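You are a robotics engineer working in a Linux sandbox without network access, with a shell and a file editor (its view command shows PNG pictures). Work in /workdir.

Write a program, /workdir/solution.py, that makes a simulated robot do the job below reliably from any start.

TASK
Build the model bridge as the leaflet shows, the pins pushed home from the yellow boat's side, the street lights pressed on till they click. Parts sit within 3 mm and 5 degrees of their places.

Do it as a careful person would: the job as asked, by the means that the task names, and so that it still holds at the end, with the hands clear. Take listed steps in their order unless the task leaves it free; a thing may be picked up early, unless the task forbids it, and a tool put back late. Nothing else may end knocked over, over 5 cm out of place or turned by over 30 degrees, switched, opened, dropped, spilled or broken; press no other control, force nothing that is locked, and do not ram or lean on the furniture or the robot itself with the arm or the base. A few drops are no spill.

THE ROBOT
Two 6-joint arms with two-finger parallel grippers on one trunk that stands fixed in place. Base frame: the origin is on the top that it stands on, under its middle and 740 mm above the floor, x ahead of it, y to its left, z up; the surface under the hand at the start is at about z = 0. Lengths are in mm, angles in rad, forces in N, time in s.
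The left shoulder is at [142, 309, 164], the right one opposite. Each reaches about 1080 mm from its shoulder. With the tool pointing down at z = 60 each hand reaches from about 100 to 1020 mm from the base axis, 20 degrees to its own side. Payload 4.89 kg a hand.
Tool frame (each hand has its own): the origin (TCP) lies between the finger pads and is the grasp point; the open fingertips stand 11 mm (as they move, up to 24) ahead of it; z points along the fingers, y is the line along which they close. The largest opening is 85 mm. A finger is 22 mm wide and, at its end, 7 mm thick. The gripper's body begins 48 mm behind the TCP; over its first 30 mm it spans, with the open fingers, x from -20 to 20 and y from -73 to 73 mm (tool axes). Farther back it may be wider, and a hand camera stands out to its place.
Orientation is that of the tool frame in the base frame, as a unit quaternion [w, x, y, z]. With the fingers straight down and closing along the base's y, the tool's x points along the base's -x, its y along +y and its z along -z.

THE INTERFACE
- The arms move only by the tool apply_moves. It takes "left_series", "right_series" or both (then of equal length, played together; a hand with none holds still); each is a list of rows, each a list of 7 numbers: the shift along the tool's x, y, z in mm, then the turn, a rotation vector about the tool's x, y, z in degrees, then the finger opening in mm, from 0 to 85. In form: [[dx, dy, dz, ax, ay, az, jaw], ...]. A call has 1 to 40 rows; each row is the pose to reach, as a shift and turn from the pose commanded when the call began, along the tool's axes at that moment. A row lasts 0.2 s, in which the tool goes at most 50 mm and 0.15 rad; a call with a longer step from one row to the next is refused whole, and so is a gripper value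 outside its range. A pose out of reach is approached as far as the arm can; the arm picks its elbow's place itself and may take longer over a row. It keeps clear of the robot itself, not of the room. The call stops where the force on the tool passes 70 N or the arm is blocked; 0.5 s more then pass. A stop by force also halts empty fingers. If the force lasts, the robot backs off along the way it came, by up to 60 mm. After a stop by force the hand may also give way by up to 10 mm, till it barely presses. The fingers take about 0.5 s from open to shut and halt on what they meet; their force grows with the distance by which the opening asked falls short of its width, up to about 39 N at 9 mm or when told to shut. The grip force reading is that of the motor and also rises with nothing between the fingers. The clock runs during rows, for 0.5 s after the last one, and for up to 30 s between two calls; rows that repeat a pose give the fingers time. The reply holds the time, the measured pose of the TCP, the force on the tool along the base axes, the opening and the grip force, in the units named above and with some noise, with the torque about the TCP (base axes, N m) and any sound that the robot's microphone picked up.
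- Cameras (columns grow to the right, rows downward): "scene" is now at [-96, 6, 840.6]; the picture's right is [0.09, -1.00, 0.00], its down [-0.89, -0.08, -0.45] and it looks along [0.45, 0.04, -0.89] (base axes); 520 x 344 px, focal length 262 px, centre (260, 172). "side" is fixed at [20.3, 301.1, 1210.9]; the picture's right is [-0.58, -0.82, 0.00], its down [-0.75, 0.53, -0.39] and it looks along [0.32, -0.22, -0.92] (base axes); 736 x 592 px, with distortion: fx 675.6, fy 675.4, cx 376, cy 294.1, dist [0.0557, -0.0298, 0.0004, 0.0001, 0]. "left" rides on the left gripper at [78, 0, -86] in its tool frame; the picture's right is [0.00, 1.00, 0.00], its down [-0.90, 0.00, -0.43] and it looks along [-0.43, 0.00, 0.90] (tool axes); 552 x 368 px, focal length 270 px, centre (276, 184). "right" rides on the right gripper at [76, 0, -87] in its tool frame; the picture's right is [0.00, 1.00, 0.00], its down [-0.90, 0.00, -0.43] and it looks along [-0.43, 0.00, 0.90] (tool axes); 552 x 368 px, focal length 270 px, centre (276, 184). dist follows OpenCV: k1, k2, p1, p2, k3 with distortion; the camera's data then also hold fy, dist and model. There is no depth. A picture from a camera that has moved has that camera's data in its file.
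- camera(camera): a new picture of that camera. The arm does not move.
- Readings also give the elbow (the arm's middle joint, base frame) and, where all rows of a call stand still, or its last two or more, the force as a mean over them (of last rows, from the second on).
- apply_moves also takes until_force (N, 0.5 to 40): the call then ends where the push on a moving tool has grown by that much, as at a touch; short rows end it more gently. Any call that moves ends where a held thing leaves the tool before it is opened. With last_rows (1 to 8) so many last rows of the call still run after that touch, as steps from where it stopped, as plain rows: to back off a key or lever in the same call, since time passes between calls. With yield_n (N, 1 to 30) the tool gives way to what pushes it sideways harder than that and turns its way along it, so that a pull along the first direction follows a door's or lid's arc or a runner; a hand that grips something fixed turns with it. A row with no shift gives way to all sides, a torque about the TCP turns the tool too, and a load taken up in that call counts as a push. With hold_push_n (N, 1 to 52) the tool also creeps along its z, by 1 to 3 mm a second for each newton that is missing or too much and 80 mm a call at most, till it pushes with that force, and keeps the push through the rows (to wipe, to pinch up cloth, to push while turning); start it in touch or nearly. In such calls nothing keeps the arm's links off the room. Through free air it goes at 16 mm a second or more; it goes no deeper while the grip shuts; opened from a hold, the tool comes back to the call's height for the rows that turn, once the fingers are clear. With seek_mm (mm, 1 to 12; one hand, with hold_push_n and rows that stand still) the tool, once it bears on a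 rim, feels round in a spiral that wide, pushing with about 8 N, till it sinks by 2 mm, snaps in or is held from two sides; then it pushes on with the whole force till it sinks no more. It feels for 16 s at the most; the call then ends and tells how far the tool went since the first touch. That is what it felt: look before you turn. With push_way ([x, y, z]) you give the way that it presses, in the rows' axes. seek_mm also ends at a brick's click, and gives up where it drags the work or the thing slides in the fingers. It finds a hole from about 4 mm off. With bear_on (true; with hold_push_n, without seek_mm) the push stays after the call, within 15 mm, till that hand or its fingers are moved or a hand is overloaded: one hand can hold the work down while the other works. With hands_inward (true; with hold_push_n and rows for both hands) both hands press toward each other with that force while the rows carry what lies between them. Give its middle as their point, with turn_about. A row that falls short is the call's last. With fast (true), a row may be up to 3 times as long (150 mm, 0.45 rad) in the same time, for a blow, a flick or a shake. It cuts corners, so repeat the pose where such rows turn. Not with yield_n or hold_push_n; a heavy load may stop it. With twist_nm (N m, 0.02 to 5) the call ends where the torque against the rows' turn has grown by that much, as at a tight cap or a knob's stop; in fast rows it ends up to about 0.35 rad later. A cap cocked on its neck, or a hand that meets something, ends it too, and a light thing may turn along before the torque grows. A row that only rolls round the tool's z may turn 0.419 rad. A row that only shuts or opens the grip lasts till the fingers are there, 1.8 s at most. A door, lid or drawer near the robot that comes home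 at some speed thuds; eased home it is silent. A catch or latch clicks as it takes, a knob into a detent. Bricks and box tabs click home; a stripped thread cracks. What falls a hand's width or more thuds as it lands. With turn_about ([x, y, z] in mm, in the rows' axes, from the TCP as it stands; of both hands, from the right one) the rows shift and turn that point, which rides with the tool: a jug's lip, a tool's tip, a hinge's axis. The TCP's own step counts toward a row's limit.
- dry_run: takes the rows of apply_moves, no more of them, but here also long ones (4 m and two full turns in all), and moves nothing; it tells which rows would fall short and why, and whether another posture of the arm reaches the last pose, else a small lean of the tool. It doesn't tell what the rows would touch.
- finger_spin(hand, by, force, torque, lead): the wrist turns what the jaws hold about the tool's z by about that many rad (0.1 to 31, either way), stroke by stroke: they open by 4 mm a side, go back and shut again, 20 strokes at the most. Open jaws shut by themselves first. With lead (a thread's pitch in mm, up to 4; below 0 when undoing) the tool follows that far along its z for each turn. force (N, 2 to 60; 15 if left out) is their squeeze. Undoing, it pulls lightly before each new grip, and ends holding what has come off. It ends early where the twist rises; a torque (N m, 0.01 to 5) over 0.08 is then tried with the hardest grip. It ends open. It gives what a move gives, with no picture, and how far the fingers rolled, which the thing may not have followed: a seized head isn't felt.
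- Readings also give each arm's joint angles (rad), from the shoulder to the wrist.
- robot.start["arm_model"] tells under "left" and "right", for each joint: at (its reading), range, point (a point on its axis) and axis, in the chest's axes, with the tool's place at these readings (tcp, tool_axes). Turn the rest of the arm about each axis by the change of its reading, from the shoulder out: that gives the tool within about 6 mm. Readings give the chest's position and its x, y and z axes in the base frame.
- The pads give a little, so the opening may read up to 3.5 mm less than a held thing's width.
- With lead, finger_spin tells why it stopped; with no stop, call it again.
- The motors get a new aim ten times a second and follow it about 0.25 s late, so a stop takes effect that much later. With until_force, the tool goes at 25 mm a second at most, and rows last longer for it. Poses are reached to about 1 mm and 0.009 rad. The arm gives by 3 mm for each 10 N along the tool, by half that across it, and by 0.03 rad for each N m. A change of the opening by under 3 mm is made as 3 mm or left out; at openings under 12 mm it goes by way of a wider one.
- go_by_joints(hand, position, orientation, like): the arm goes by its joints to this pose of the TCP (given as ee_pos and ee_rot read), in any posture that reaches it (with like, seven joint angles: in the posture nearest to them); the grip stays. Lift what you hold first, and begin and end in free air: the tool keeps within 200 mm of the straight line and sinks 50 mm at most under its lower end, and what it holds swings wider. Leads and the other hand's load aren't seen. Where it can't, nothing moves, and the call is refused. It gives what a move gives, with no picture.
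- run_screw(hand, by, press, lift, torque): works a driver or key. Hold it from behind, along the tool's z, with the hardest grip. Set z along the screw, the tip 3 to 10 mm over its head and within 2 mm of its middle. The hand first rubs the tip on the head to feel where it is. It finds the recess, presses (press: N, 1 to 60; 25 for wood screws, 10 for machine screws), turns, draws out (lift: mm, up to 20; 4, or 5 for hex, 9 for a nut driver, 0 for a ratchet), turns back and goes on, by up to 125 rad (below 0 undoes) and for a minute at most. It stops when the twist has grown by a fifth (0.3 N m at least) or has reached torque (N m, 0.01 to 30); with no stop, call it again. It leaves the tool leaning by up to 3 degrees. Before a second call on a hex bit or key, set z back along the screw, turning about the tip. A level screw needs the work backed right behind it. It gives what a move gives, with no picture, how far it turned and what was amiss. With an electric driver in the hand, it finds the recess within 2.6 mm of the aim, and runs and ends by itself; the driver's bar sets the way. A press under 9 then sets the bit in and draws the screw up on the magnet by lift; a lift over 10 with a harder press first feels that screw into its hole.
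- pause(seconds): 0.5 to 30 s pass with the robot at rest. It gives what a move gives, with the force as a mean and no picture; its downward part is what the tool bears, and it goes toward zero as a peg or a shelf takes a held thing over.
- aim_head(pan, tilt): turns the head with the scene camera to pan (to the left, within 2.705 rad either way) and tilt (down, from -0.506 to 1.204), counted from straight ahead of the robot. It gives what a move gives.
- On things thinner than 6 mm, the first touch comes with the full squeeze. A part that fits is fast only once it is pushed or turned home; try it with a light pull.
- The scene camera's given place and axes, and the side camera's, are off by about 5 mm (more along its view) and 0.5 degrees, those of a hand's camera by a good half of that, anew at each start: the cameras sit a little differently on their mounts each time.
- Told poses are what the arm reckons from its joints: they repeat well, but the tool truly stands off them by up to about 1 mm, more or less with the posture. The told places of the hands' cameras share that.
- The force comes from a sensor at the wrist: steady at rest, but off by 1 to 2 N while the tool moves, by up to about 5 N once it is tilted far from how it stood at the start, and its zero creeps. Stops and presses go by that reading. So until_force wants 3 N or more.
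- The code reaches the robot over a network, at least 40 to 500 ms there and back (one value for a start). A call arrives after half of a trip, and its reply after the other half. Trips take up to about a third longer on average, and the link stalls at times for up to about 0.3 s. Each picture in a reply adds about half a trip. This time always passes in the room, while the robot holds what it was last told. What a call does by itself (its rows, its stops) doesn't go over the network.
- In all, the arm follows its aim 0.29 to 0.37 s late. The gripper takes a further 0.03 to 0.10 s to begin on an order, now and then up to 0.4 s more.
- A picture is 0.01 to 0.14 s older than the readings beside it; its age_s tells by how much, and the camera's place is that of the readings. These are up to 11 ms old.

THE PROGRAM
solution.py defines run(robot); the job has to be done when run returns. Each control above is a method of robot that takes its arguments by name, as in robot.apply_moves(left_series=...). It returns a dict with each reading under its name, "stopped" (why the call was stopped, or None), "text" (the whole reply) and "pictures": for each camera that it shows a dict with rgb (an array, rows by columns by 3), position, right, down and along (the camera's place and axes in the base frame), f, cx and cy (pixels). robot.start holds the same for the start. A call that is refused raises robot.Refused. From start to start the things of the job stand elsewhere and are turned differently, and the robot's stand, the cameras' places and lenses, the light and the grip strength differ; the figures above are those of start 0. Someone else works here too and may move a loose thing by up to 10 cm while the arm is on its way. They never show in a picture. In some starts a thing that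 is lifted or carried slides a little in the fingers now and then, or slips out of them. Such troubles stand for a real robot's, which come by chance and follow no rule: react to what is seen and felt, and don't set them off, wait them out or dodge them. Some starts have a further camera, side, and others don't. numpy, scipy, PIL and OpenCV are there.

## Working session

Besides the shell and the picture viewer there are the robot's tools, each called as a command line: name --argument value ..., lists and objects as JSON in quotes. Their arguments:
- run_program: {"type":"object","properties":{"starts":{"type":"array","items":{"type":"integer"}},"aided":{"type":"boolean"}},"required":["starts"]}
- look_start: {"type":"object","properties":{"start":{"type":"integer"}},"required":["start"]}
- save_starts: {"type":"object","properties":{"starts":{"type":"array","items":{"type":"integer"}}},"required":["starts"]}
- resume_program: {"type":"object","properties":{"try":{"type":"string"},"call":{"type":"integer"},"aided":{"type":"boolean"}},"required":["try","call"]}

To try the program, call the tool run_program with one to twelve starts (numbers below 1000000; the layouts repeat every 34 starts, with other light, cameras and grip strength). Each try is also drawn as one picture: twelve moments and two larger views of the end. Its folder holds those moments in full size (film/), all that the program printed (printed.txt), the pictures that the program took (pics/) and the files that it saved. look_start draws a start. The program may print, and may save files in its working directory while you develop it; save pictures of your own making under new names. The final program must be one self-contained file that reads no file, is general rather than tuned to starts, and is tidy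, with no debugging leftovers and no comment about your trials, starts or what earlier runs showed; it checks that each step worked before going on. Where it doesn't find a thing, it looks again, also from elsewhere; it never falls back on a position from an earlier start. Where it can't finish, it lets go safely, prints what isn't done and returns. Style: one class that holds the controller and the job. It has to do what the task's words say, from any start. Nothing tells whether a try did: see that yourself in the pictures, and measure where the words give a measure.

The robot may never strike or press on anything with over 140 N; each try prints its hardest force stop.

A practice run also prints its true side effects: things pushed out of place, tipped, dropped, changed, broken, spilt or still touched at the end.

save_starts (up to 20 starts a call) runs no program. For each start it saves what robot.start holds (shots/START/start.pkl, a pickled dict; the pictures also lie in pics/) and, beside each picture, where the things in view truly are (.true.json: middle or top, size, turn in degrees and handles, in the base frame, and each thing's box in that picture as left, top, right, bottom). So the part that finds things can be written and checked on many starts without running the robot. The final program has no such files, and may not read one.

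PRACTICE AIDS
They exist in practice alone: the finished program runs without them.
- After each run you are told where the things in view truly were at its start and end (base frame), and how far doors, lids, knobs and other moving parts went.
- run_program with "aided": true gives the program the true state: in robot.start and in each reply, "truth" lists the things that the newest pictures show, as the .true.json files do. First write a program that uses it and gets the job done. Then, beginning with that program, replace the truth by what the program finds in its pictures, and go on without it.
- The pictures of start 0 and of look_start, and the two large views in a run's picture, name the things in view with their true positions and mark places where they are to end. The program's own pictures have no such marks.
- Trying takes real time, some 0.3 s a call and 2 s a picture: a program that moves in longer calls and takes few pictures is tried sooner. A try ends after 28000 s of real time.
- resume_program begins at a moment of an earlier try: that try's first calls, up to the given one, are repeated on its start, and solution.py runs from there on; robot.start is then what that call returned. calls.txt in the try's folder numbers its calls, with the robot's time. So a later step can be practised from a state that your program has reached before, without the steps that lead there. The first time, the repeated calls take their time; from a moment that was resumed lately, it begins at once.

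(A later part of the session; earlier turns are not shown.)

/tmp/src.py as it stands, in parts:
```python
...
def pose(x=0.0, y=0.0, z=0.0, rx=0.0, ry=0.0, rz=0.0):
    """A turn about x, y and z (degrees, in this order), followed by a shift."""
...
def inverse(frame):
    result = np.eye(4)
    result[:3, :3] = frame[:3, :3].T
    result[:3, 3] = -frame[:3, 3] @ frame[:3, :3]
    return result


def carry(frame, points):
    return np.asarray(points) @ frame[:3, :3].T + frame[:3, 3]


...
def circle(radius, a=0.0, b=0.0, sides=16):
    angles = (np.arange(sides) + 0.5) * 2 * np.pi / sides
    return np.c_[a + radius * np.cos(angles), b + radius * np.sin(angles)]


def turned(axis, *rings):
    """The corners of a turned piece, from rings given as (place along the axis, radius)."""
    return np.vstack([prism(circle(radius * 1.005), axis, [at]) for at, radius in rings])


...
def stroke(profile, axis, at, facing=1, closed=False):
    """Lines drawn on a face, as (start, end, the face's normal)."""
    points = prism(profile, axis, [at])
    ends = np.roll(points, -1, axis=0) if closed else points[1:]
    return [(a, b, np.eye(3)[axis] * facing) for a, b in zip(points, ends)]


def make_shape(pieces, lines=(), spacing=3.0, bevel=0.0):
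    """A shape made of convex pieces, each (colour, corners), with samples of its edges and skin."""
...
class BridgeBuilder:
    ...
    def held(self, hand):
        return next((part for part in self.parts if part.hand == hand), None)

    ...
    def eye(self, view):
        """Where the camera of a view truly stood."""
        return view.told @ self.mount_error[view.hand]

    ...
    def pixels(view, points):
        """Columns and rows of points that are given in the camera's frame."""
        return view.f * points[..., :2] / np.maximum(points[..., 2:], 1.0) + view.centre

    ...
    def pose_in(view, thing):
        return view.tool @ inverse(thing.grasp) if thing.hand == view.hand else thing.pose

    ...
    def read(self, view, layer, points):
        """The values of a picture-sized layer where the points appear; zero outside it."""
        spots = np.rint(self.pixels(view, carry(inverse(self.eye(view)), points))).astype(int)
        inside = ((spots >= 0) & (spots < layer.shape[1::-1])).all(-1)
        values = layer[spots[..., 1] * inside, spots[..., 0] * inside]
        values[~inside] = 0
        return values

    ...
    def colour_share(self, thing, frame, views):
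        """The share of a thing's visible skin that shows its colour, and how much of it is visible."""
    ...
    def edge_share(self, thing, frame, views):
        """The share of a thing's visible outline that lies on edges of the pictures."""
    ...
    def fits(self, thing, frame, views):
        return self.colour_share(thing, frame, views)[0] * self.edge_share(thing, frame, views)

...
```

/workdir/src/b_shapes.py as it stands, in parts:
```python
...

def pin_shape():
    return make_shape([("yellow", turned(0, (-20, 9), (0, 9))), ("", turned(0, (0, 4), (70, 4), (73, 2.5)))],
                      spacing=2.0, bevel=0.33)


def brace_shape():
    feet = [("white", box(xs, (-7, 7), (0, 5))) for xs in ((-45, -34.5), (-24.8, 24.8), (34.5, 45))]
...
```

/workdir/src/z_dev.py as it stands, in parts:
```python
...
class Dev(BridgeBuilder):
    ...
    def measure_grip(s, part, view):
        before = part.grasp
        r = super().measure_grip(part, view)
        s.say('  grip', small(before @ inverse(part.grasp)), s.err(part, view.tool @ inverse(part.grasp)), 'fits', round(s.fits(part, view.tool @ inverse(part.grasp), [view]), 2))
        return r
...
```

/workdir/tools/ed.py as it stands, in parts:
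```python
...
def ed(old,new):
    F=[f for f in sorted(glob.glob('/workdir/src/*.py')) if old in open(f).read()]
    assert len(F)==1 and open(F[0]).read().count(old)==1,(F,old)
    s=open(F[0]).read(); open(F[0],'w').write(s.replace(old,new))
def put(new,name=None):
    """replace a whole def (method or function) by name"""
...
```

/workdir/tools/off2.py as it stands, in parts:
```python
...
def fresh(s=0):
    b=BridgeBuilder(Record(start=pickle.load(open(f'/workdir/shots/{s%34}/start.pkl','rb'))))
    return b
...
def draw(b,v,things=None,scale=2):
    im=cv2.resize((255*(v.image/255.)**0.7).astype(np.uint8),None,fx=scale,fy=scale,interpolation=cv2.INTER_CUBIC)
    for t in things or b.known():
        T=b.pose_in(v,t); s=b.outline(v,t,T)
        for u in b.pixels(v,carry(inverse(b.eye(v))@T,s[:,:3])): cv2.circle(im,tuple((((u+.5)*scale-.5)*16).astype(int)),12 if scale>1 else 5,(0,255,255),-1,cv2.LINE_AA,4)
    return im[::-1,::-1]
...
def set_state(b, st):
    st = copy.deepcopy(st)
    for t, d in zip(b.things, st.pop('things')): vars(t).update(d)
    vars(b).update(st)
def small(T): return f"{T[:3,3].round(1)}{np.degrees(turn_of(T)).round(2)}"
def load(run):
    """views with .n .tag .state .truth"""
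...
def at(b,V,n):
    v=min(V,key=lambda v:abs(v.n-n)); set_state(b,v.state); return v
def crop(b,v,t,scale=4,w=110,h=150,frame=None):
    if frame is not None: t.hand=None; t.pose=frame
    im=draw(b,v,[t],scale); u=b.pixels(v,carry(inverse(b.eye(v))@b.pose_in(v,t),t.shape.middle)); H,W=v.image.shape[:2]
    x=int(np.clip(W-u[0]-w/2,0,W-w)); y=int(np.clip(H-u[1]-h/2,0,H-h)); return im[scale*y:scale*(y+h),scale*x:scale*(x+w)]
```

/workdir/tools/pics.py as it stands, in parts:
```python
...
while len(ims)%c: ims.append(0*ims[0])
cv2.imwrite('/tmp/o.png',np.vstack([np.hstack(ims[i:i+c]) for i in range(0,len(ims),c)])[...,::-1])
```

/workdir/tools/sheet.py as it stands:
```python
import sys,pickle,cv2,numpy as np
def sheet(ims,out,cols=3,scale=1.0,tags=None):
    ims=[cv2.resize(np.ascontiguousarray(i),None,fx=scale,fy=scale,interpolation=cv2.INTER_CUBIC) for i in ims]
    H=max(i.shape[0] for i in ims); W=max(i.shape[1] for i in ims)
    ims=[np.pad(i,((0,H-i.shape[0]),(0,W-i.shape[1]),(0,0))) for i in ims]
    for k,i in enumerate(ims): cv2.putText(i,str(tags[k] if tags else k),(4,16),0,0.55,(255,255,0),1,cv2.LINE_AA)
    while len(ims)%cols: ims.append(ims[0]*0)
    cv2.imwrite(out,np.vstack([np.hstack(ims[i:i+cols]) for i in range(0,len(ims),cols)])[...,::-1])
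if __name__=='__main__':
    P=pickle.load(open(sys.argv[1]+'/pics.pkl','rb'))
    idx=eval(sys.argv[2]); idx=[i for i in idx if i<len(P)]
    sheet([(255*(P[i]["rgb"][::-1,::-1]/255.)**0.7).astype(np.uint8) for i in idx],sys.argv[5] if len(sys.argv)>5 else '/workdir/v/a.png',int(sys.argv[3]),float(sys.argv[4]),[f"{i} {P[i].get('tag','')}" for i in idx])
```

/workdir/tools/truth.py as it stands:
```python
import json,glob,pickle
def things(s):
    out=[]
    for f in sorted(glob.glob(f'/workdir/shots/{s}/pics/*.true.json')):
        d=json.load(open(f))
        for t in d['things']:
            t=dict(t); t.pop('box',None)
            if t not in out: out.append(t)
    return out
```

```bash
cd /workdir; cat tools/off2.py; cat tools/ed.py; cat tools/show.sh; cat tools/t_plan.py
```

```text
# offline harness
import sys,pickle,time,glob; sys.path.insert(0,'/workdir/tools')
src=''.join(open(f).read() for f in sorted(glob.glob('/workdir/src/[a-y]_*.py')))
open('/tmp/src.py','w').write(src); exec(compile(src,'/tmp/src.py','exec'))
from sheet import sheet
from truth import things as true_things
np.set_printoptions(suppress=True,precision=2,linewidth=200)
def true_pose(b,t):
    kind=[k for k in b.kit if k.name.split()[-1]==t['name'].split()[-1]][0]
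    return kind,pose(*t['centre'],rz=t['yaw']+(-90 if kind.name=='ramp' else 90),ry=t['tilt'] if kind.name=='pin' else 0)@pose(*-kind.shape.middle)
def fresh(s=0):
    b=BridgeBuilder(Record(start=pickle.load(open(f'/workdir/shots/{s%34}/start.pkl','rb'))))
    return b
def load_old(run):
    P=pickle.load(open(run+'/pics.pkl','rb')); b=fresh(); V=[]
    for p in P:
        h=p['hand']
        if h not in HANDS: continue
        T=np.eye(4); T[:3,:3]=Rotation.from_matrix(np.stack([p['right'],p['down'],p['along']],1)).as_matrix(); T[:3,3]=p['position']
        W=np.eye(4); W[:3,3],W[:3,:3]=p['tcp']; b.mounts[h].append(inverse(W)@T)
        V.append(Record(hand=h,rgb=p['rgb'],image=p['rgb'].astype(np.float32),told=T,tool=W,gap=p['gap'],f=p['f'],centre=np.array([p['cx'],p['cy']])-.5,colours=None,balls=np.vstack([HEAD_POST,b.idle[HANDS[h=='left']],arm_at(h,posture(h,W[None]))[1][0,:FOREARM_BALLS]])))
    return b,V
def draw(b,v,things=None,scale=2):
    im=cv2.resize((255*(v.image/255.)**0.7).astype(np.uint8),None,fx=scale,fy=scale,interpolation=cv2.INTER_CUBIC)
    for t in things or b.known():
        T=b.pose_in(v,t); s=b.outline(v,t,T)
        for u in b.pixels(v,carry(inverse(b.eye(v))@T,s[:,:3])): cv2.circle(im,tuple((((u+.5)*scale-.5)*16).astype(int)),12 if scale>1 else 5,(0,255,255),-1,cv2.LINE_AA,4)
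    return im[::-1,::-1]
def layout(s):
    SC=pickle.load(open('/workdir/scenery.pkl','rb'))
    b=fresh(s); b.plate.pose,b.leaflet.pose,b.cradle.pose=SC[s]; p=b.plate.pose[:3,3]; b.table=((-40,p[0]+472),(p[1]-600,p[1]+600))
    for t in true_things(s):
        k,T=true_pose(b,t); part=[x for x in b.parts if x.kind is k and x.pose is None]
        if part and not any(np.linalg.norm((x.pose-T)[:3,3])<5 for x in b.known()): part[0].pose=T
    for x in b.known():
        if x.kind.name=='pin': x.pose[2,3]=8.94 if x.pose[2,3]<11 else 12.97
    R=[x.pose for x in b.known() if x.kind.name=='truss']
    if len(R)==2: b.rack.pose=R[0]@pose((inverse(R[0])@R[1])[0,3]/2,0,-8)
    return b

def plot(b,k=.55):
    im=np.full((int(900*k),int(1500*k),3),225,np.uint8); px=lambda p:(np.c_[750-p[:,1],820-p[:,0]]*k).astype(np.int32)
    C=dict(print=(90,140,220),grey=(130,130,130),black=(20,20,20),red=(220,0,0),yellow=(240,200,0),white=(255,255,255),green=(0,120,0),paper=(190,190,200))
    for t in b.known():
        for c,p in t.shape.pieces: cv2.fillConvexPoly(im,cv2.convexHull(px(carry(t.pose,p))),C.get(c,(200,150,90)))
    for c,r in (((60,420),60),((60,-420),60),((0,0),55)): cv2.circle(im,tuple(map(int,px(np.array([c]))[0])),int(r*k),(60,60,60),2)
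    return im

import copy
def set_state(b, st):
    st = copy.deepcopy(st)
    for t, d in zip(b.things, st.pop('things')): vars(t).update(d)
    vars(b).update(st)
def small(T): return f"{T[:3,3].round(1)}{np.degrees(turn_of(T)).round(2)}"
def load(run):
    """views with .n .tag .state .truth"""
    run=run if run.startswith('runs') else glob.glob('runs/'+run)[0]
    L=pickle.load(open(run+'/log.pkl','rb')); b=fresh(); V=[]
    F=[f for f in sorted(glob.glob(run+'/pics/*.png'),key=lambda f:int(f.split('/')[-1].split('_')[0])) if not f.split('/')[-1].startswith('000')]
    for (n,tag,v,st,tr),f in zip(L['views'],F):
        assert v['hand'] in f
        V.append(Record(**v,n=n,tag=tag,state=st,truth=tr,file=f,image=cv2.imread(f)[...,::-1].astype(np.float32)))
    b.L=L; return b,V
def at(b,V,n):
    v=min(V,key=lambda v:abs(v.n-n)); set_state(b,v.state); return v
def crop(b,v,t,scale=4,w=110,h=150,frame=None):
    if frame is not None: t.hand=None; t.pose=frame
    im=draw(b,v,[t],scale); u=b.pixels(v,carry(inverse(b.eye(v))@b.pose_in(v,t),t.shape.middle)); H,W=v.image.shape[:2]
    x=int(np.clip(W-u[0]-w/2,0,W-w)); y=int(np.clip(H-u[1]-h/2,0,H-h)); return im[scale*y:scale*(y+h),scale*x:scale*(x+w)]
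import glob
def ed(old,new):
    F=[f for f in sorted(glob.glob('/workdir/src/*.py')) if old in open(f).read()]
    assert len(F)==1 and open(F[0]).read().count(old)==1,(F,old)
    s=open(F[0]).read(); open(F[0],'w').write(s.replace(old,new))
def put(new,name=None):
    """replace a whole def (method or function) by name"""
    import re
    new=new.strip('\n')+'\n' if new else ''; name=name or re.search(r'def (\w+)',new).group(1); n=0
    for f in sorted(glob.glob('/workdir/src/[a-y]_*.py')):
        s=open(f).read(); m=re.search(r'^(?: *@.*\n)?( *)def '+name+r'\(.*\n(?:(?:\n*\1 .*\n))*',s,re.M)
        if m: open(f,'w').write(s[:m.start()]+new+s[m.end()+(not new):]); n+=1
    assert n==1,(name,n)
show () 
{ 
    awk -v a=$2 -v b=$3 '{n=substr($1,2)+0; if(n>=a&&n<=b) print}' runs/$1/printed.txt | sed -E 's/ t[0-9]+ c[0-9]+//; s/  +/ /g; s/\[ /[/g; s/ \]/]/g; s/-0\. /0 /g; s/true-est/e/' | cut -c1-150
}
brief () { show $1 $2 $3 | awk '/grip/{sub(/.*\] e /,""); sub(/ fits.*/,""); g=$0; next} /feel short/{sub(/feel short/,"s"); f=$0; next} /offset/{sub(/.*offset/,""); print f, "o"$0, "e"g; f=""; next} {print}' | sed 's/ yaw / y/; s/ tilt / t/'; }
sb () { for d in runs/$1_start*; do echo "== ${d#*start}: $(grep -c ' JOB ' $d/printed.txt) jobs; $(grep -E '^(The bridge|Not fitted|Stopped|[A-Za-z]*(Error|Interrupt))' $d/printed.txt | tail -1 | cut -c1-100)"; awk '/^\[/{n=$1} /^   !/{n=$2} /^Setback/{printf "   %s%s\n", n, substr($0,9,60)} /sits False/{printf "   %s sits False %s\n", n, $6} /picked False/{printf "   %s moved\n", n} /out of reach|thud|force/{if($1=="!") print substr($0,1,30) substr($0,75,90)}' $d/printed.txt; done; }
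exec(open('tools/off2.py').read())
def pretend(b,h,T):
    b.aim[h]=T; b.reading[h+'_joint angles']=np.insert(posture(h,T[None])[0],2,0)
def play(b,s,verbose=False,drop=None):
    out=[]; t0=time.time(); last=None; n=0
    for h in HANDS: pretend(b,h,overhead(h,*FOLDED))
    for kind in b.kit:
        while True:
            parts=[x for x in b.known() if x.kind is kind and x.place is None]
            if not parts: break
            if drop: drop(b,kind,parts,out)
            n+=1
            j=b.next_job([p for p in parts if p.fallen] or parts) if n<45 else None
            if j is None: p=([p for p in parts if p.fallen] or parts)[0]; out.append(f'NOPLAN {kind.name} {p.pose[:2,3].round()}'); p.place=b.free_places(kind)[0]; p.pose=b.plate.pose@p.place; continue
            h=j.hand; S=j.part.pose@j.grasp; E=j.goal@j.grasp; note='p'
            try:
                if last and last!=h: b.route(last,overhead(last,*FOLDED),None); pretend(b,last,overhead(last,*FOLDED))
                last=h; note='a'
                b.reading[h+'_finger_gap']=j.opening; b.route(h,S@pose(z=-HOVER),j.opening)
                pretend(b,h,pose(z=LIFT)@S); j.part.hand=h; j.part.grasp=j.grasp; b.reading[h+'_finger_gap']=j.width; note='c'
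                b.route(h,b.plate.pose@way_in(kind,j.place)[0]@j.grasp if j.place is not None else pose(z=25)@E,None); note='' if j.place is not None else f'DETOUR{E[:2,3].round()}up{j.goal[2,2]:.0f}'
            except RuntimeError: note='NOROUTE'+note
            lean=np.degrees(np.arccos(min(1,-S[2,2])))
            if note or j.room<2 or lean>50 or verbose: out.append(f'{j.part.kind.name[-5:]} {h[0]} {S[:2,3].round()} l{lean:.0f} r{j.room:.1f} {note}')
            j.part.hand=None; j.part.pose=j.goal; j.part.place=j.place; pretend(b,h,E@pose(z=-60))
    print(s,len(b.known())-4,f'{time.time()-t0:.0f}s',' | '.join(out).replace('. ',' ').replace('.]',']').replace('[ ','['),flush=True)
if __name__=='__main__' and len(sys.argv)>1:
    for s in eval(sys.argv[1]): play(layout(s),s,len(sys.argv)>2)
```

```bash
cd /workdir && source tools/show.sh; for r in 016_start27 016_start31; do echo == $r; grep -n "JOB pin\|sits.*pin" runs/$r/printed.txt | sed -E 's/ t[0-9]+ c[0-9]+//; s/  +/ /g' | cut -c1-220; done
```

```text
== 016_start27
48:[202] JOB pin right from [ 397.6 -201.4 8.9][ 0. 4.1 -110.6] to place[-33.6 46. 51. ][0. 0. 0.] grasp [-22.1 0. 19.4][180. -20. 0.] room 3.0
57:[243] JOB pin left from [419.9 40.5 8.9][ -0. 4.1 -134.5] to place[-33.6 46. 51. ][0. 0. 0.] grasp [-22.1 0. 19.4][180. -20. 0.] room 3.0
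68:[275] sits True pin [ 0.4 -0.2 0. ][ 0. 0. -0.] 0.82 true-est [0.9 0.1 0. ] yaw -0.1 tilt 2
69:[276] JOB pin left from [ 185. -291.1 8.9][ 0. 4.1 -101.8] to place[-33.6 -46. 51. ][0. 0. 0.] grasp [-18.6 0. 18.8][180. -11. 0.] room 3.0
82:[308] sits True pin [-1.4 -0.3 -0. ][0. 0. 0.] 0.77 true-est [-1.1 0.6 0. ] yaw -0.0 tilt 0
83:[309] JOB pin right from [ 477.7 -509. 8.9][0. 4.1 8.9] to place[-33.6 0. 51. ][0. 0. 0.] grasp [-18.6 0. 18.8][180. -11. 0.] room 3.0
93:[346] sits True pin [ 1.5 -0.5 -0. ][0. 0. 0.] 0.48 true-est [ 1.3 -0.4 0. ] yaw -0.1 tilt 0
192:[670] sits True pin [-0.8 -0.9 0.3][0. 0.1 0. ] 0.73 true-est [ 0.4 -0.2 0. ] yaw -0.0 tilt 0
193:[670] sits True pin [-2. -1. 0.4][-0. -0.4 -0.1] 0.83 true-est [-1.7 -0.2 0. ] yaw -0.0 tilt 0
194:[670] sits True pin [ 0.3 -0.6 0.3][-0. 0.3 -0. ] 0.75 true-est [ 0.3 -0.2 0. ] yaw -0.0 tilt 0
== 016_start31
43:[187] JOB pin right from [ 170.3 -151.5 8.9][ 0. 4.1 -66.8] to place[-33.6 -46. 51. ][0. 0. 0.] grasp [-22.1 0. 19.4][180. 20. 180.] room 3.0
53:[218] sits True pin [ 0.8 -0.6 0. ][ 0. 0. -0.] 0.76 true-est [ 0.6 -0.5 0. ] yaw -0.1 tilt 0
54:[219] JOB pin right from [ 474.6 -483.4 8.9][ 0. 4.1 -12.3] to place[-33.6 0. 51. ][0. 0. 0.] grasp [-22.1 0. 19.4][180. 20. 180.] room 3.0
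64:[249] sits True pin [-1.5 -0.7 -0. ][ 0. 0. -0.] 0.78 true-est [-1.3 -0.4 0. ] yaw -0.1 tilt 0
65:[250] JOB pin right from [ 217.4 -491.1 13. ][ 0. 0. -149.8] to place[-33.6 46. 51. ][0. 0. 0.] grasp [-22.1 0. 19.4][180. -20. 0.] room 3.0
78:[281] sits True pin [ 0.4 -0.5 -0. ][0. 0. 0.] 0.69 true-est [0.7 0.1 0. ] yaw 1.0 tilt 0
257:[783] sits True pin [-0.5 -0.2 -0.1][-0. 0.1 -0. ] 0.78 true-est [-1. 0.8 0. ] yaw -0.2 tilt 0
258:[783] sits True pin [-0.6 -0.8 0.1][-0. 0. 0.] 0.81 true-est [-0.3 -0.2 0. ] yaw -0.2 tilt 0
259:[783] sits True pin [-1.1 -0.6 0.1][-0. -0.1 -0. ] 0.79 true-est [-2.2 -0.2 0. ] yaw -0.2 tilt 0
```

```bash
cd /workdir && source tools/show.sh; show 016_start27 202 310; echo; show 016_start31 219 282
```

```text
[202] JOB pin right from [397.6 -201.4 8.9][0. 4.1 -110.6] to place[-33.6 46. 51.][0. 0. 0.] grasp [-22.1 0. 19.4][180. -20. 0.] room 3.0
[220] picked True moved [0.2 0.2 0.][0 0. 0.4] e [0.5 0.4 -0.] yaw 0.2 tilt 4 gap 18.0
[224] grip [-2.5 0.1 -1.9][0.1 -16.2 -0.] e [2.5 0.7 -1.5] yaw -0.0 tilt 6 fits 0.59
[224] offset [-87.4 0. 2.4]
[228] grip [0.3 0.2 0.1][0. 0 0.1] e [-1.5 -0.7 -2.7] yaw -1.1 tilt 17 fits 0.39
[232] feel short -1.3 F [0.3 0.7 1.6]
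[234] FIND AGAIN [('pin', array([423.2, 43.1, 8.9]))]
[242] search pin 0.7 [419.9 40.5 8.9][0 4.1 -134.5]
[243] JOB pin left from [419.9 40.5 8.9][0 4.1 -134.5] to place[-33.6 46. 51.][0. 0. 0.] grasp [-22.1 0. 19.4][180. -20. 0.] room 3.0
[261] picked True moved [-1.1 0.2 -0.1][0. 0. -0.4] e [-0.1 0.7 -0.] yaw -0.0 tilt 5 gap 18.0
[266] grip [-0.2 -0.2 0.1][0 -0.3 -0.3] e [-0.7 1.1 -0.6] yaw 0.1 tilt 6 fits 0.71
[266] bridge [1.6 0.3 0.][0. 0. -0.]
[266] offset [-86.8 0.5 0.6]
[269] feel short -0.9 F [0.1 1.6 0.9]
[270] grip [-0.1 0. 0.][0. 0 -0.] e [-0.4 0.8 -0.2] yaw -0.3 tilt 6 fits 0.68
[270] offset [-56.8 -0.2 0.1]
[271] feel short -1.3 F [-0.3 1.4 1.3]
[272] grip [0 0. 0.][0 0 -0.] e [-0.3 0.8 0.3] yaw -0.3 tilt 6 fits 0.0
[272] offset [1.3 0.4 -0.3]
[275] sits True pin [0.4 -0.2 0.][0. 0. -0.] 0.82 e [0.9 0.1 0.] yaw -0.1 tilt 2
[276] JOB pin left from [185. -291.1 8.9][0. 4.1 -101.8] to place[-33.6 -46. 51.][0. 0. 0.] grasp [-18.6 0. 18.8][180. -11. 0.] room 3.0
[285] picked True moved [0.1 -0.1 0.][0 0. 0.6] e [0.2 1.1 -0.] yaw 0.2 tilt 4 gap 18.0
[290] grip [-1.3 0.1 0.2][0. -0.3 0.] e [1. 0.8 0.9] yaw 0.1 tilt 4 fits 0.53
[290] offset [-85. 0.6 3.]
[293] feel short -1.1 F [-0.3 0.2 0.6]
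[294] grip [0. -0.1 0.1][0 -0.1 -0.1] e [1.1 0.4 0.6] yaw 0.8 tilt 6 fits 0.57
[294] offset [-57.1 -0.1 0.3]
[298] feel short -1.0 F [-2.3 1.2 0.3]
[299] grip [-3.5 0. -7.5][0. 24.2 0.] e [6.1 0.7 19.5] yaw 0.8 tilt 5 fits 0.39
[299] offset [-5.1 -0.7 -18.5]
[304] feel short -0.8 F [-2.4 1.1 -1.1]
[305] grip [0 0. 0.][0. 0 -0.] e [-0.8 1.2 15.7] yaw 0.3 tilt 15 fits 0.03
[305] offset [0.7 1.4 -0.8]
[308] sits True pin [-1.4 -0.3 -0.][0. 0. 0.] 0.77 e [-1.1 0.6 0.] yaw -0.0 tilt 0
[309] JOB pin right from [477.7 -509. 8.9][0. 4.1 8.9] to place[-33.6 0. 51.][0. 0. 0.] grasp [-18.6 0. 18.8][180. -11. 0.] room 3.0

[219] JOB pin right from [474.6 -483.4 8.9][0. 4.1 -12.3] to place[-33.6 0. 51.][0. 0. 0.] grasp [-22.1 0. 19.4][180. 20. 180.] room 3.0
[230] picked True moved [-0.4 0.7 -0.][0. 0. -0.1] e [-0.2 0.3 -0.] yaw 0.3 tilt 4 gap 17.9
[234] grip [-0.1 0.4 0.1][0.2 -1. 0.5] e [0.1 0.5 -0.1] yaw 0.3 tilt 3 fits 0.59
[234] offset [-86.6 -0.8 -1.]
[240] feel short -0.2 F [-1.5 0.1 -0.8]
[241] grip [2.2 -0.2 0.2][0 -0.1 -0.2] e [-2.4 0.2 0.6] yaw -0.0 tilt 3 fits 0.41
[241] offset [-54.7 -0.4 0.4]
[245] feel short -1.0 F [-1.2 0.2 -0.5]
[246] grip [0.2 0 0.1][0 -0.1 0.] e [-2.6 0. 0.4] yaw -0.2 tilt 3 fits 0.51
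[246] offset [1.4 -0.4 0.5]
[249] sits True pin [-1.5 -0.7 -0.][0. 0. -0.] 0.78 e [-1.3 -0.4 0.] yaw -0.1 tilt 0
[250] JOB pin right from [217.4 -491.1 13.][0. 0. -149.8] to place[-33.6 46. 51.][0. 0. 0.] grasp [-22.1 0. 19.4][180. -20. 0.] room 3.0
[262] picked True moved [2. -0.8 0.][0. 0. -0.8] e [0.8 1.4 -6.] yaw -0.4 tilt 4 gap 17.9
[266] grip [-0.1 -0.1 -1.7][-0.1 6.2 -0.1] e [-1.3 0.9 -1.4] yaw -0.1 tilt 4 fits 0.57
[266] offset [-87.1 -1.9 -4.6]
[270] feel short -1.1 F [-1.2 -0.3 1.2]
[271] grip [0.1 0 0.][0. -0.1 -0.] e [-0.8 0.8 -1.4] yaw 0.1 tilt 2 fits 0.56
[271] offset [-56.4 -0.9 0.3]
[273] feel short 9.7 F [-9.7 -0.5 4.9]
[274] grip [-1. 0 -3.9][0 0. 0.] e [0.5 0.9 2.4] yaw 0.1 tilt 2 fits 0.53
[274] offset [-10.5 -1. -2.3]
[277] feel short -1.3 F [-2.6 -0.2 0.]
[278] grip [0.4 0 0.][0 0 0.] e [-0.6 0.6 0.3] yaw -0.4 tilt 2 fits 0.53
[278] offset [1.6 -0.6 -0.2]
[281] sits True pin [0.4 -0.5 -0.][0. 0. 0.] 0.69 e [0.7 0.1 0.] yaw 1.0 tilt 0
[282] JOB brace right from [425.2 -401.7 0.][0. 0. 145.] to place[0. -68. 114.][0. 0. 180.] grasp [0 0. 27.4][180. 0. 0.] room 10.0
```

```bash
cd /workdir && cat tools/pics.py; export OMP_NUM_THREADS=1; cat > /tmp/t.py <<'E'
exec(open('tools/off2.py').read())
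b,V=load('runs/016_start27')
ims=[]
for n in (224,228,290,299):
    v=at(b,V,n); p=b.held(v.hand)
    ims.append(crop(b,v,p,scale=3,w=90,h=170)); g=p.grasp
    print(n,b.colour_share(p,b.pose_in(v,p),[v]),b.edge_share(p,b.pose_in(v,p),[v]))
    b.measure_grip(p,v); print(small(g@inverse(p.grasp)),b.colour_share(p,b.pose_in(v,p),[v]),b.edge_share(p,b.pose_in(v,p),[v]))
    if n==224: ims.append(crop(b,v,p,scale=3,w=90,h=170))
cv2.imwrite('/tmp/o.png',np.hstack(ims)[...,::-1])
E
python /tmp/t.py
```

```text
# pics.py run:n ... (add + for overlay)
exec(open('/workdir/tools/off2.py').read())
ims=[];C={}
for a in sys.argv[1:]:
    r,n=a.rstrip('+').split(':')
    if r not in C: C={r:load('runs/'+r)}
    b,V=C[r]; v=at(b,V,int(n))
    im=draw(b,v,None,1) if a.endswith('+') else (255*(v.image/255.)**0.7).astype(np.uint8)[::-1,::-1]
    im=np.ascontiguousarray(im); cv2.putText(im,f'{r}:{v.n}',(4,16),0,.5,(255,255,0),1); ims.append(cv2.resize(im,(480,320),interpolation=cv2.INTER_AREA))
c=2 if len(ims) in(2,4) else min(3,len(ims))
while len(ims)%c: ims.append(0*ims[0])
cv2.imwrite('/tmp/o.png',np.vstack([np.hstack(ims[i:i+c]) for i in range(0,len(ims),c)])[...,::-1])
224 (np.float64(0.7887009751955789), np.float64(0.9594028058589105)) 0.48764308977229137
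[-2.7  0.1 -1.9][  0.09 -18.3    0.04] (np.float64(0.7919938990503378), np.float64(0.9683164774955106)) 0.7389607189359138
228 (np.float64(0.9263315812543422), np.float64(0.9673676672756746)) 0.4013552258397144
[0.3 0.2 0.1][ 0.02 -0.05  0.14] (np.float64(0.9080604535076234), np.float64(0.9674198690007947)) 0.4320773219001107
290 (np.float64(0.7388398113348741), np.float64(0.9645947125491512)) 0.4988394311279129
[-1.3  0.1  0.2][ 0.01 -0.26  0.01] (np.float64(0.779030072025831), np.float64(0.9650143981841566)) 0.6801965419157106
299 (np.float64(0.5528840470396317), np.float64(0.3957449968610493)) 0.4443139307844612
[-3.1 -0.  -6.7][-0.04 24.03 -0.03] (np.float64(0.5916785362025), np.float64(0.3408576946261104)) 0.6594905456578455
```

View /tmp/o.png

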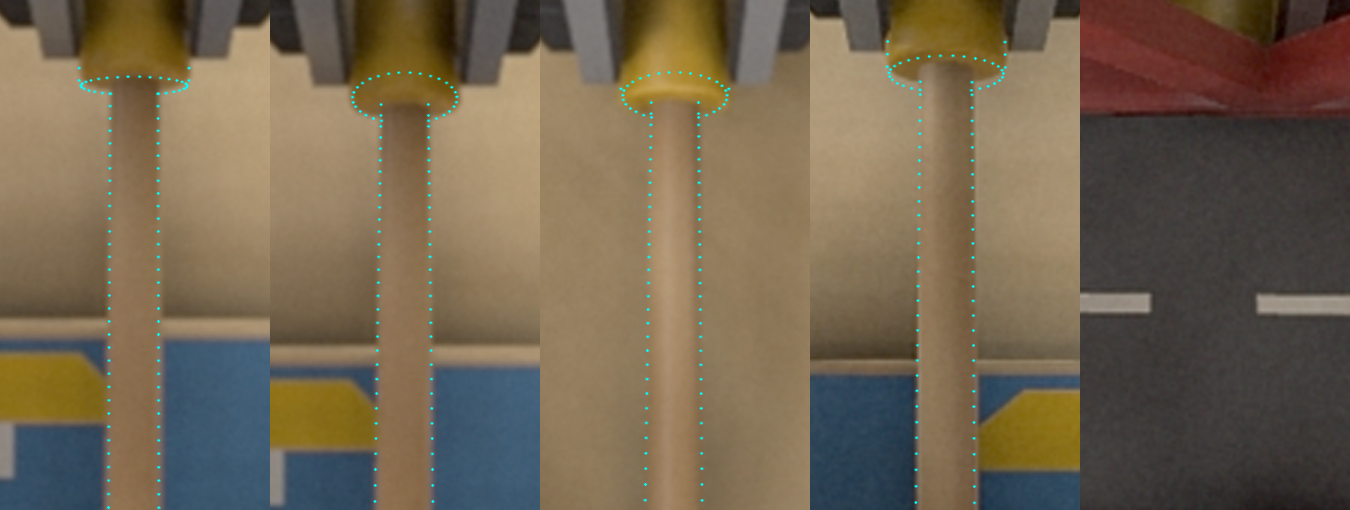

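```bash
cd /workdir && export OMP_NUM_THREADS=1; cat > /tmp/t.py <<'E'
exec(open('tools/off2.py').read())
b,V=load('runs/016_start27')
ims=[];tops=[]
def cr(v,p,pt,sc=5,w=60,h=50):
    im=draw(b,v,[p],sc); u=b.pixels(v,carry(inverse(b.eye(v))@b.pose_in(v,p),np.array(pt,float))); H,W=v.image.shape[:2]
    x=int(np.clip(W-u[0]-w/2,0,W-w)); y=int(np.clip(H-u[1]-h/2,0,H-h)); return im[sc*y:sc*(y+h),sc*x:sc*(x+w)]
for n in (224,266,290):
    v=at(b,V,n); p=b.held(v.hand)
    ims.append(np.vstack([cr(v,p,(0,0,0)),cr(v,p,(70,0,0))])); g=p.grasp
    b.measure_grip(p,v)
    if n==224: ims.append(np.vstack([cr(v,p,(0,0,0)),cr(v,p,(70,0,0))]))
cv2.imwrite('/tmp/o.png',np.hstack(ims)[...,::-1])
E
python /tmp/t.py
```

```text
(no output)
```

View /tmp/o.png

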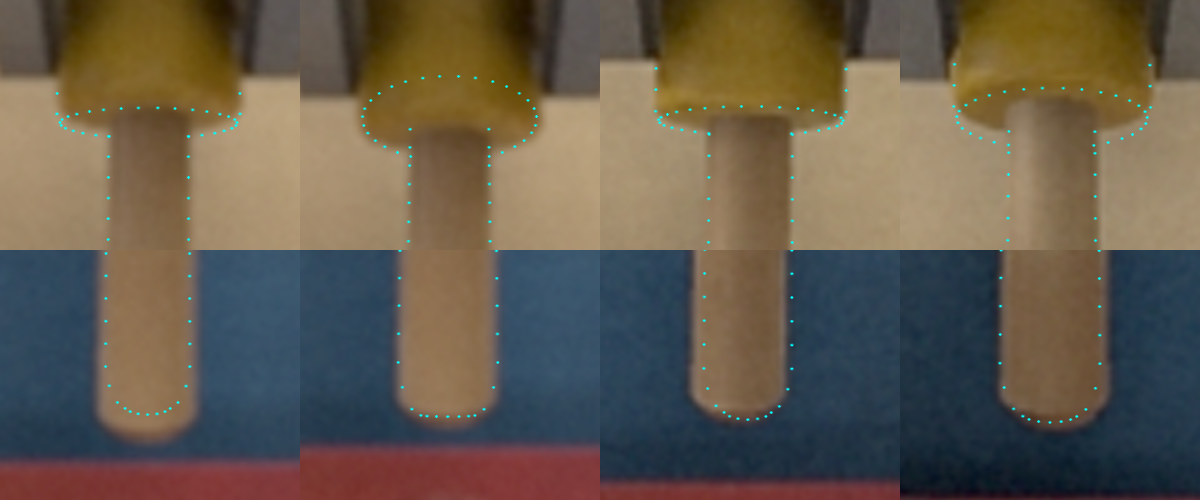

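```bash
cd /workdir && export OMP_NUM_THREADS=1; ls runs | tr '\n' ' '; cat > tools/t_pin.py <<'E'
exec(open('tools/off2.py').read())
import os
if not os.path.exists('/tmp/pins.pkl'):
    D=[]
    for r in sorted(glob.glob('runs/01[4-9]_*'))+sorted(glob.glob('runs/02*')):
        if not os.path.exists(r+'/log.pkl'): continue
        b,V=load(r)
        for i,v in enumerate(V):
            set_state(b,v.state); p=b.held(v.hand)
            if p and p.kind.name=='pin' and v.tag=='measure' and V[i-1].tag=='pick' and v.truth:
                v.image=v.image.astype(np.uint8); v.run=r[5:]; D.append(v)
    pickle.dump(D,open('/tmp/pins.pkl','wb'))
D=pickle.load(open('/tmp/pins.pkl','rb')); b=fresh(); R={0:[],1:[]}
for v in D:
    v.image=v.image.astype(np.float32); set_state(b,v.state); p=b.held(v.hand); g=p.grasp
    def err():
        T=b.pose_in(v,p); c=carry(T,p.shape.middle); L=[t for t in v.truth if t['name'].endswith('pin')]
        t=min(L,key=lambda t:np.linalg.norm(t['centre']-c)); return (t['centre']-c)@b.plate.pose[:3,:3]
    e0=err(); b.measure_grip(p,v); e=err(); side=int((inverse(g)[0,0])>0)
    R[side].append([*e0,*e,b.fits(p,b.pose_in(v,p),[v])])
    if abs(e).max()>1.6 or abs(e0).max()>2.5: print(v.run,v.n,'tipside' if side else 'headside',e0.round(1),e.round(1),small(g@inverse(p.grasp)),round(R[side][-1][-1],2))
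for s in R:
    A=np.array(R[s]); A=A[abs(A[:,3:6]).max(1)<15]; print(s,len(A),'mean',A.mean(0),'\n  sd',A.std(0))
E
python tools/t_pin.py
```

```text
003_start0 004_start0 005_start0 006_start0 007_start0 008_start0 009_start0 009_start14 009_start25 009_start31 010_start1 010_start27 011_start0 012_start1 012_start14 012_start17 012_start2 012_start27 012_start3 012_start31 012_start8 013_start1 013_start14 013_start17 013_start2 013_start20 013_start27 013_start3 013_start31 013_start5 013_start8 014_start3 015_start3 016_start1 016_start14 016_start17 016_start2 016_start20 016_start27 016_start3 016_start31 016_start5 016_start8 016_start27 224 tipside [-1.1  0.8  4. ] [ 2.5  0.7 -1.5] [-2.5  0.  -1.9][ -0.1  -16.24   0.08] 0.59
016_start31 266 tipside [-1.5  0.8 -6. ] [-0.1  0.8  0.8] [-1.5  0.  -6.8][ 0.   -0.03 -0.02] 0.53
0 12 mean [-0.32  0.24  0.03 -0.09  0.2  -0.37  0.63] 
  sd [0.85 0.86 0.59 0.69 0.73 0.43 0.08]
1 20 mean [-0.41  0.31  0.18 -0.38  0.29  0.09  0.61] 
  sd [0.68 0.8  1.69 0.95 0.62 0.6  0.07]
```

```bash
cd /workdir && export OMP_NUM_THREADS=1; cp -r src v/src_016; cat > /tmp/e.py <<'E'
exec(open('tools/ed.py').read())
put('''
def pin_shape():
    head = turned(0, (-20, 7.9), (-19.8, 8.5), (-19.3, 8.9), (-18.5, 9), (-1.5, 9), (-0.7, 8.9), (-0.2, 8.5), (0, 7.9))
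    return make_shape([("yellow", head), ("", turned(0, (0, 4), (70, 4), (73, 2.5)))],
                      stroke(circle(4.1), 0, 0, closed=True), spacing=2.0)
''')
E
python /tmp/e.py; python tools/t_pin.py; python - <<'E'
exec(open('/workdir/tools/off2.py').read())
s=pin_shape(); print(len(s.edges),len(s.planes),len(s.skin))
E
```

```text
016_start1 278 tipside [-1.3 -0.4  0.5] [-0.6 -0.1  3.7] [-0.7 -0.2 -3.3][-0.01 -0.23 -0.3 ] 0.64
016_start27 224 tipside [-1.1  0.8  4. ] [-0.2  0.7  3.9] [-0.9  0.1  0. ][ 0.   -0.08  0.04] 0.56
016_start3 247 tipside [0.3 2.1 1.5] [0.6 1.1 1.6] [-0.2  0.6 -0.1][0.05 0.11 0.69] 0.59
016_start31 266 tipside [-1.5  0.8 -6. ] [0.1 0.8 1.5] [-1.6  0.  -7.5][ 0.01  0.11 -0.09] 0.59
0 12 mean [-0.32  0.24  0.03 -0.01  0.21 -0.33  0.63] 
  sd [0.85 0.86 0.59 0.71 0.71 0.46 0.08]
1 20 mean [-0.41  0.31  0.18 -0.34  0.29  0.73  0.65] 
  sd [0.68 0.8  1.69 0.57 0.63 1.15 0.06]
1120 148 214
```

```bash
cd /workdir && export OMP_NUM_THREADS=1; cat > /tmp/e.py <<'E'
exec(open('tools/ed.py').read())
put('''
def pin_shape():
    return make_shape([("yellow", turned(0, (-20, 9), (0, 9))), ("", turned(0, (0, 4), (70, 4), (73, 2.5)))],
                      stroke(circle(4.1), 0, 0, closed=True), spacing=2.0, bevel=0.33)
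''')
E
python /tmp/e.py; python tools/t_pin.py; sed -i 's/turned(0, (0, 4), (70, 4), (73, 2.5))/turned(0, (0, 4.1), (70.5, 4.1), (73.3, 2.5))/' src/b_shapes.py; python tools/t_pin.py
```

```text
016_start27 224 tipside [-1.1  0.8  4. ] [-0.3  0.8  0. ] [-0.6  0.1  1.4][ 0.1  -5.58 -0.1 ] 0.53
016_start31 266 tipside [-1.5  0.8 -6. ] [-1.3  0.8 -1.4] [-0.1  0.  -1.8][ 0.04  6.1  -0.17] 0.57
0 12 mean [-0.32  0.24  0.03 -0.09  0.2  -0.37  0.63] 
  sd [0.85 0.86 0.59 0.69 0.73 0.43 0.08]
1 20 mean [-0.41  0.31  0.18 -0.55  0.3   0.06  0.61] 
  sd [0.68 0.8  1.69 0.68 0.63 0.57 0.07]
016_start27 224 tipside [-1.2  0.8  4. ] [-0.4  0.7  0.3] [-0.7  0.1  1.4][ 0.2  -4.76  0.06] 0.55
016_start31 266 tipside [-1.7  0.8 -6. ] [-0.1  0.8  1.2] [-1.6 -0.  -7.2][ 0.01  0.07 -0.1 ] 0.57
016_start8 276 headside [-1.8  0.4  0. ] [-1.6  0.3 -0.4] [-0.1  0.   0.2][ 0.   -0.48  0.11] 0.71
0 12 mean [-0.47  0.24  0.03 -0.23  0.23 -0.28  0.63] 
  sd [0.85 0.86 0.59 0.71 0.73 0.51 0.09]
1 20 mean [-0.56  0.31  0.18 -0.61  0.28  0.3   0.63] 
  sd [0.68 0.8  1.69 0.64 0.63 0.5  0.07]
```

```bash
cd /workdir && sed -i 's/turned(0, (0, 4.1), (70.5, 4.1), (73.3, 2.5))/turned(0, (0, 4), (70, 4), (73, 2.5))/' src/b_shapes.py; source tools/show.sh; brief 016_start31 470 790 | cut -c1-130
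```

```text
 o [-4. -0.4 23.8] e[0.1 0.8 -0.8] y-44.2 t1
[476] s 9.0 F [-2.4 0.5 6.5] o [-0.3 -1.2 9.1] e[0.5 0.6 -0.1] y-44.2 t1
[483] s 9.5 F [-2.5 0.5 6.4] o [0.9 -0.9 9.6] e[0.3 0 -0.7] y-44.0 t1
[494] s 1.4 F [1.9 -0.6 2.9] o [-1.1 -1.2 1.6] e[0.3 1.2 -0.7] y-44.1 t1
[496] press went [0.1 0.2 -4.2] F [-3.3 2.8 25.6] None
[500] sits True street light [0.1 0.2 0.][0.1 0 -0.] 0.63 e [0.7 0.1 0.] y-44.2 t0
[501] JOB street light right from [345.8 -556.1 0.][0. 0. -87.] to place[57. -172. 16.][0. 0. 180.] grasp [-4.7 8.2 28.8][180. -35
[519] picked True moved [-0.7 -0.2 0.][0. 0. 0.] e [0.4 0.5 0.] y16.0 t0 gap 20.4
 o [-1.3 -0.3 19.] e[0.4 0.3 0.1] y16.5 t1
[528] s 8.2 F [-2.4 0.8 7.5] o [0.6 -1.1 8.4] e[0.4 -0.2 0.8] y15.5 t1
[535] s 8.8 F [-3. 0.1 8.1] o [1.7 0. 9.1] e[0.2 0.8 -0.] y15.5 t1
[542] s 8.5 F [0. -0.6 6.9] o [-0.5 0. 8.5] e[-0.4 0. 0.6] y15.9 t0
[549] s 9.3 F [-3.2 -0.3 7.4] o [1.3 0.2 9.] e[-0.3 -0.7 0.2] y14.8 t0
[556] s 8.9 F [-3.2 0.2 7.5] o [1. -1.8 9.3] e[0.2 0.4 -0.2] y14.9 t1
[561] s 9.8 F [-2.9 -0.6 7.2] o [2.1 1.3 9.9] e[0.1 0.5 0.2] y14.8 t1
[568] s 9.3 F [-2.4 0.7 7.] o [-0.2 -1.9 9.6] e[-0.9 0.7 -0.5] y14.8 t1
[575] s 9.7 F [-3.2 -0.3 7.8] o [2.4 -1.5 9.8] e[-0.2 0.3 0.3] y14.8 t1
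[582] s 9.4 F [-0.6 -1.5 6.4] o [-0.5 1.9 9.5] e[-0.5 0.1 -0.4] y13.8 t1
[589] s 11.0 F [-2.9 -0.1 7.8] o [2.9 -0.9 10.9] e[0 -0.3 0.3] y13.8 t0
[594] s 9.5 F [0.2 -0.4 6.5] o [-1.2 -0.1 9.5] e[0.3 -0.1 -0.4] y13.5 t0
[603] FIND AGAIN [('street light', array([330.2, -574.2, 0.]))]
[611] search street light 0.66 [329.8 -575.1 0.][0. 0. -174.2]
[612] JOB street light right from [329.8 -575.1 0.][0. 0. -174.2] to place[57. -172. 16.][0. 0. 90.] grasp [-9.5 0. 28.8][180. -35
[621] picked True moved [-0.4 -0.4 0.][0. 0. 0.] e [-0.2 0.7 0.] y5.2 t0 gap 20.7
[601] s 0.5 F [0.7 -0.3 -0.1] o [-3.2 0. 20.] e[0.1 0. 0.1] y5.5 t0
[629] s 9.5 F [-4.1 -0.4 8.1] o [1.2 -0.7 9.3] e[0 -0.1 -0.2] y5.8 t0
[636] s 9.3 F [-3.9 0. 7.7] o [1.7 -1.1 9.5] e[-0.5 0.1 0.6] y5.8 t1
[643] s 8.8 F [-1.5 -0.1 6.2] o [0. -0.5 8.9] e[0 0.3 0.2] y5.8 t0
[650] s 8.8 F [-4.1 -0.9 8.1] o [1.3 1.3 8.9] e[-0.1 -0.1 0.2] y5.8 t1
[657] s 9.4 F [-4.2 -0.2 7.9] o [0.4 -2.4 9.5] e[-0.4 0.6 0.6] y6.8 t1
[664] s 10.2 F [-3.7 -1.2 7.7] o [2.4 1.1 10.4] e[-0.2 0.1 -0.3] y6.4 t0
[669] s 9.6 F [-2.8 0.7 7.1] o [-0.3 -1.8 9.7] e[-0.8 0.8 0.4] y6.9 t1
[676] s 9.4 F [-4.1 -0.7 7.6] o [1.3 -2.2 9.5] e[-0.2 0.1 -0.4] y6.7 t1
[685] s 7.8 F [-1. -1.4 5.2] o [-0.2 0.2 8.] e[-1.3 4.9 0.1] y8.8 t6
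[692] s 11.1 F [-3.5 -0.2 8.2] o [3.2 -0.9 11.1] e[-1.9 3.9 -0.] y8.8 t6
[700] s 8.5 F [0.3 -1.1 7.1] o [-1.2 0.5 8.5] e[-1.4 4.5 0.6] y9.9 t6
[710] FIND AGAIN [('street light', array([330.6, -573.6, 0.]))]
[718] bridge [-1.5 0.5 0.][0. 0. -0.]
[718] search street light 0.65 [330.9 -574. 0.][0. 0. -168.1]
[719] JOB street light right from [330.9 -574. 0.][0. 0. -168.1] to place[57. -172. 16.][0. 0. 150.] grasp [-9.5 0. 28.8][180. -35
[730] picked True moved [-0.1 -0.4 0.][0. 0. 0.] e [0.1 0.6 0.] y-2.9 t0 gap 20.7
[708] s 0.7 F [-0.1 -0.4 0.5] o [-5.4 -0.5 23.3] e[-0.2 0.4 0.8] y-3.1 t1
[739] s 1.0 F [-1.5 -0.4 0.8] o [0.8 -0.6 1.1] e[-0.2 0.6 -0.] y-2.6 t1
[741] press went [0.4 -0.2 -4.2] F [-3.7 -0.2 26.3] None
[745] sits True street light [0 0. 0.][0 0.1 -0.] 0.5 e [0.4 0 0.] y-3.2 t0
[746] JOB street light right from [597. -480.4 0.][0. 0. 73.8] to place[-57. -172. 16.][0. 0. 150.] grasp [-9.5 0. 28.8][180. -35.
[758] picked True moved [0.8 0.3 0.][0. 0. 0.] e [-224.9 222.6 16.] y-16.8 t0 gap 20.7
 o [-4.5 -7.2 25.6] e[119. 7.7 -25.6] y-4.4 t0
[768] s 1.2 F [-2.1 -0.2 7.5] o [0.7 -0.8 1.4] e[113.7 1.1 -1.4] y-3.1 t0
[770] press went [0.5 -0.3 -3.5] F [-4.3 -0.4 26.6] None
[774] sits True street light [0.3 0.2 -0.][0.1 0 0.] 0.51 e [114.2 0.4 0.] y-3.2 t0
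[783] sits True pin [-0.5 -0.2 -0.1][0 0.1 -0.] 0.78 e [-1. 0.8 0.] y-0.2 t0
[783] sits True pin [-0.6 -0.8 0.1][0 0. 0.] 0.81 e [-0.3 -0.2 0.] y-0.2 t0
[783] sits True pin [-1.1 -0.6 0.1][0 -0.1 -0.] 0.79 e [-2.2 -0.2 0.] y-0.2 t0
[783] sits True brace [-0.1 -0.1 -0.1][0.2 0.2 0.1] 0.91 e [-0.5 0.8 0.] y-0.2 t0
[783] sits True brace [0.2 -0.2 -0.1][0.9 0 0.] 0.89 e [-0.3 0.8 0.] y-0.2 t0
[783] sits True brace [0 0.2 -0.4][-0.2 0 0.1] 0.9 e [-0.1 -0.2 0.] y-0.2 t0
[783] sits True ramp [-0.1 1.1 -0.5][0.8 -0.2 0.2] 0.66 e [-0.8 0.5 0.] y-0.2 t0
[783] sits True ramp [0.7 1.2 0.2][0.3 0.1 -0.2] 0.63 e [-0.8 0.1 0.] y-0.2 t0
[783] sits True street light [-0.4 0 -0.][-0.3 -0.1 0.] 0.55 e [-0.7 1. 0.] y-14.2 t0
[783] sits True street light [0 0.3 0.5][0 0.2 -0.] 0.72 e [113.1 1. 0.] y-3.2 t0
[783] sits True street light [-0.3 0.2 0.][0.2 -0.4 0.] 0.7 e [-0.7 0.6 0.] y-44.2 t0
[783] sits True street light [0.1 0.4 0.6][0.2 0 -0.] 0.79 e [-0.9 0.6 0.] y-3.2 t0
[786] END
```

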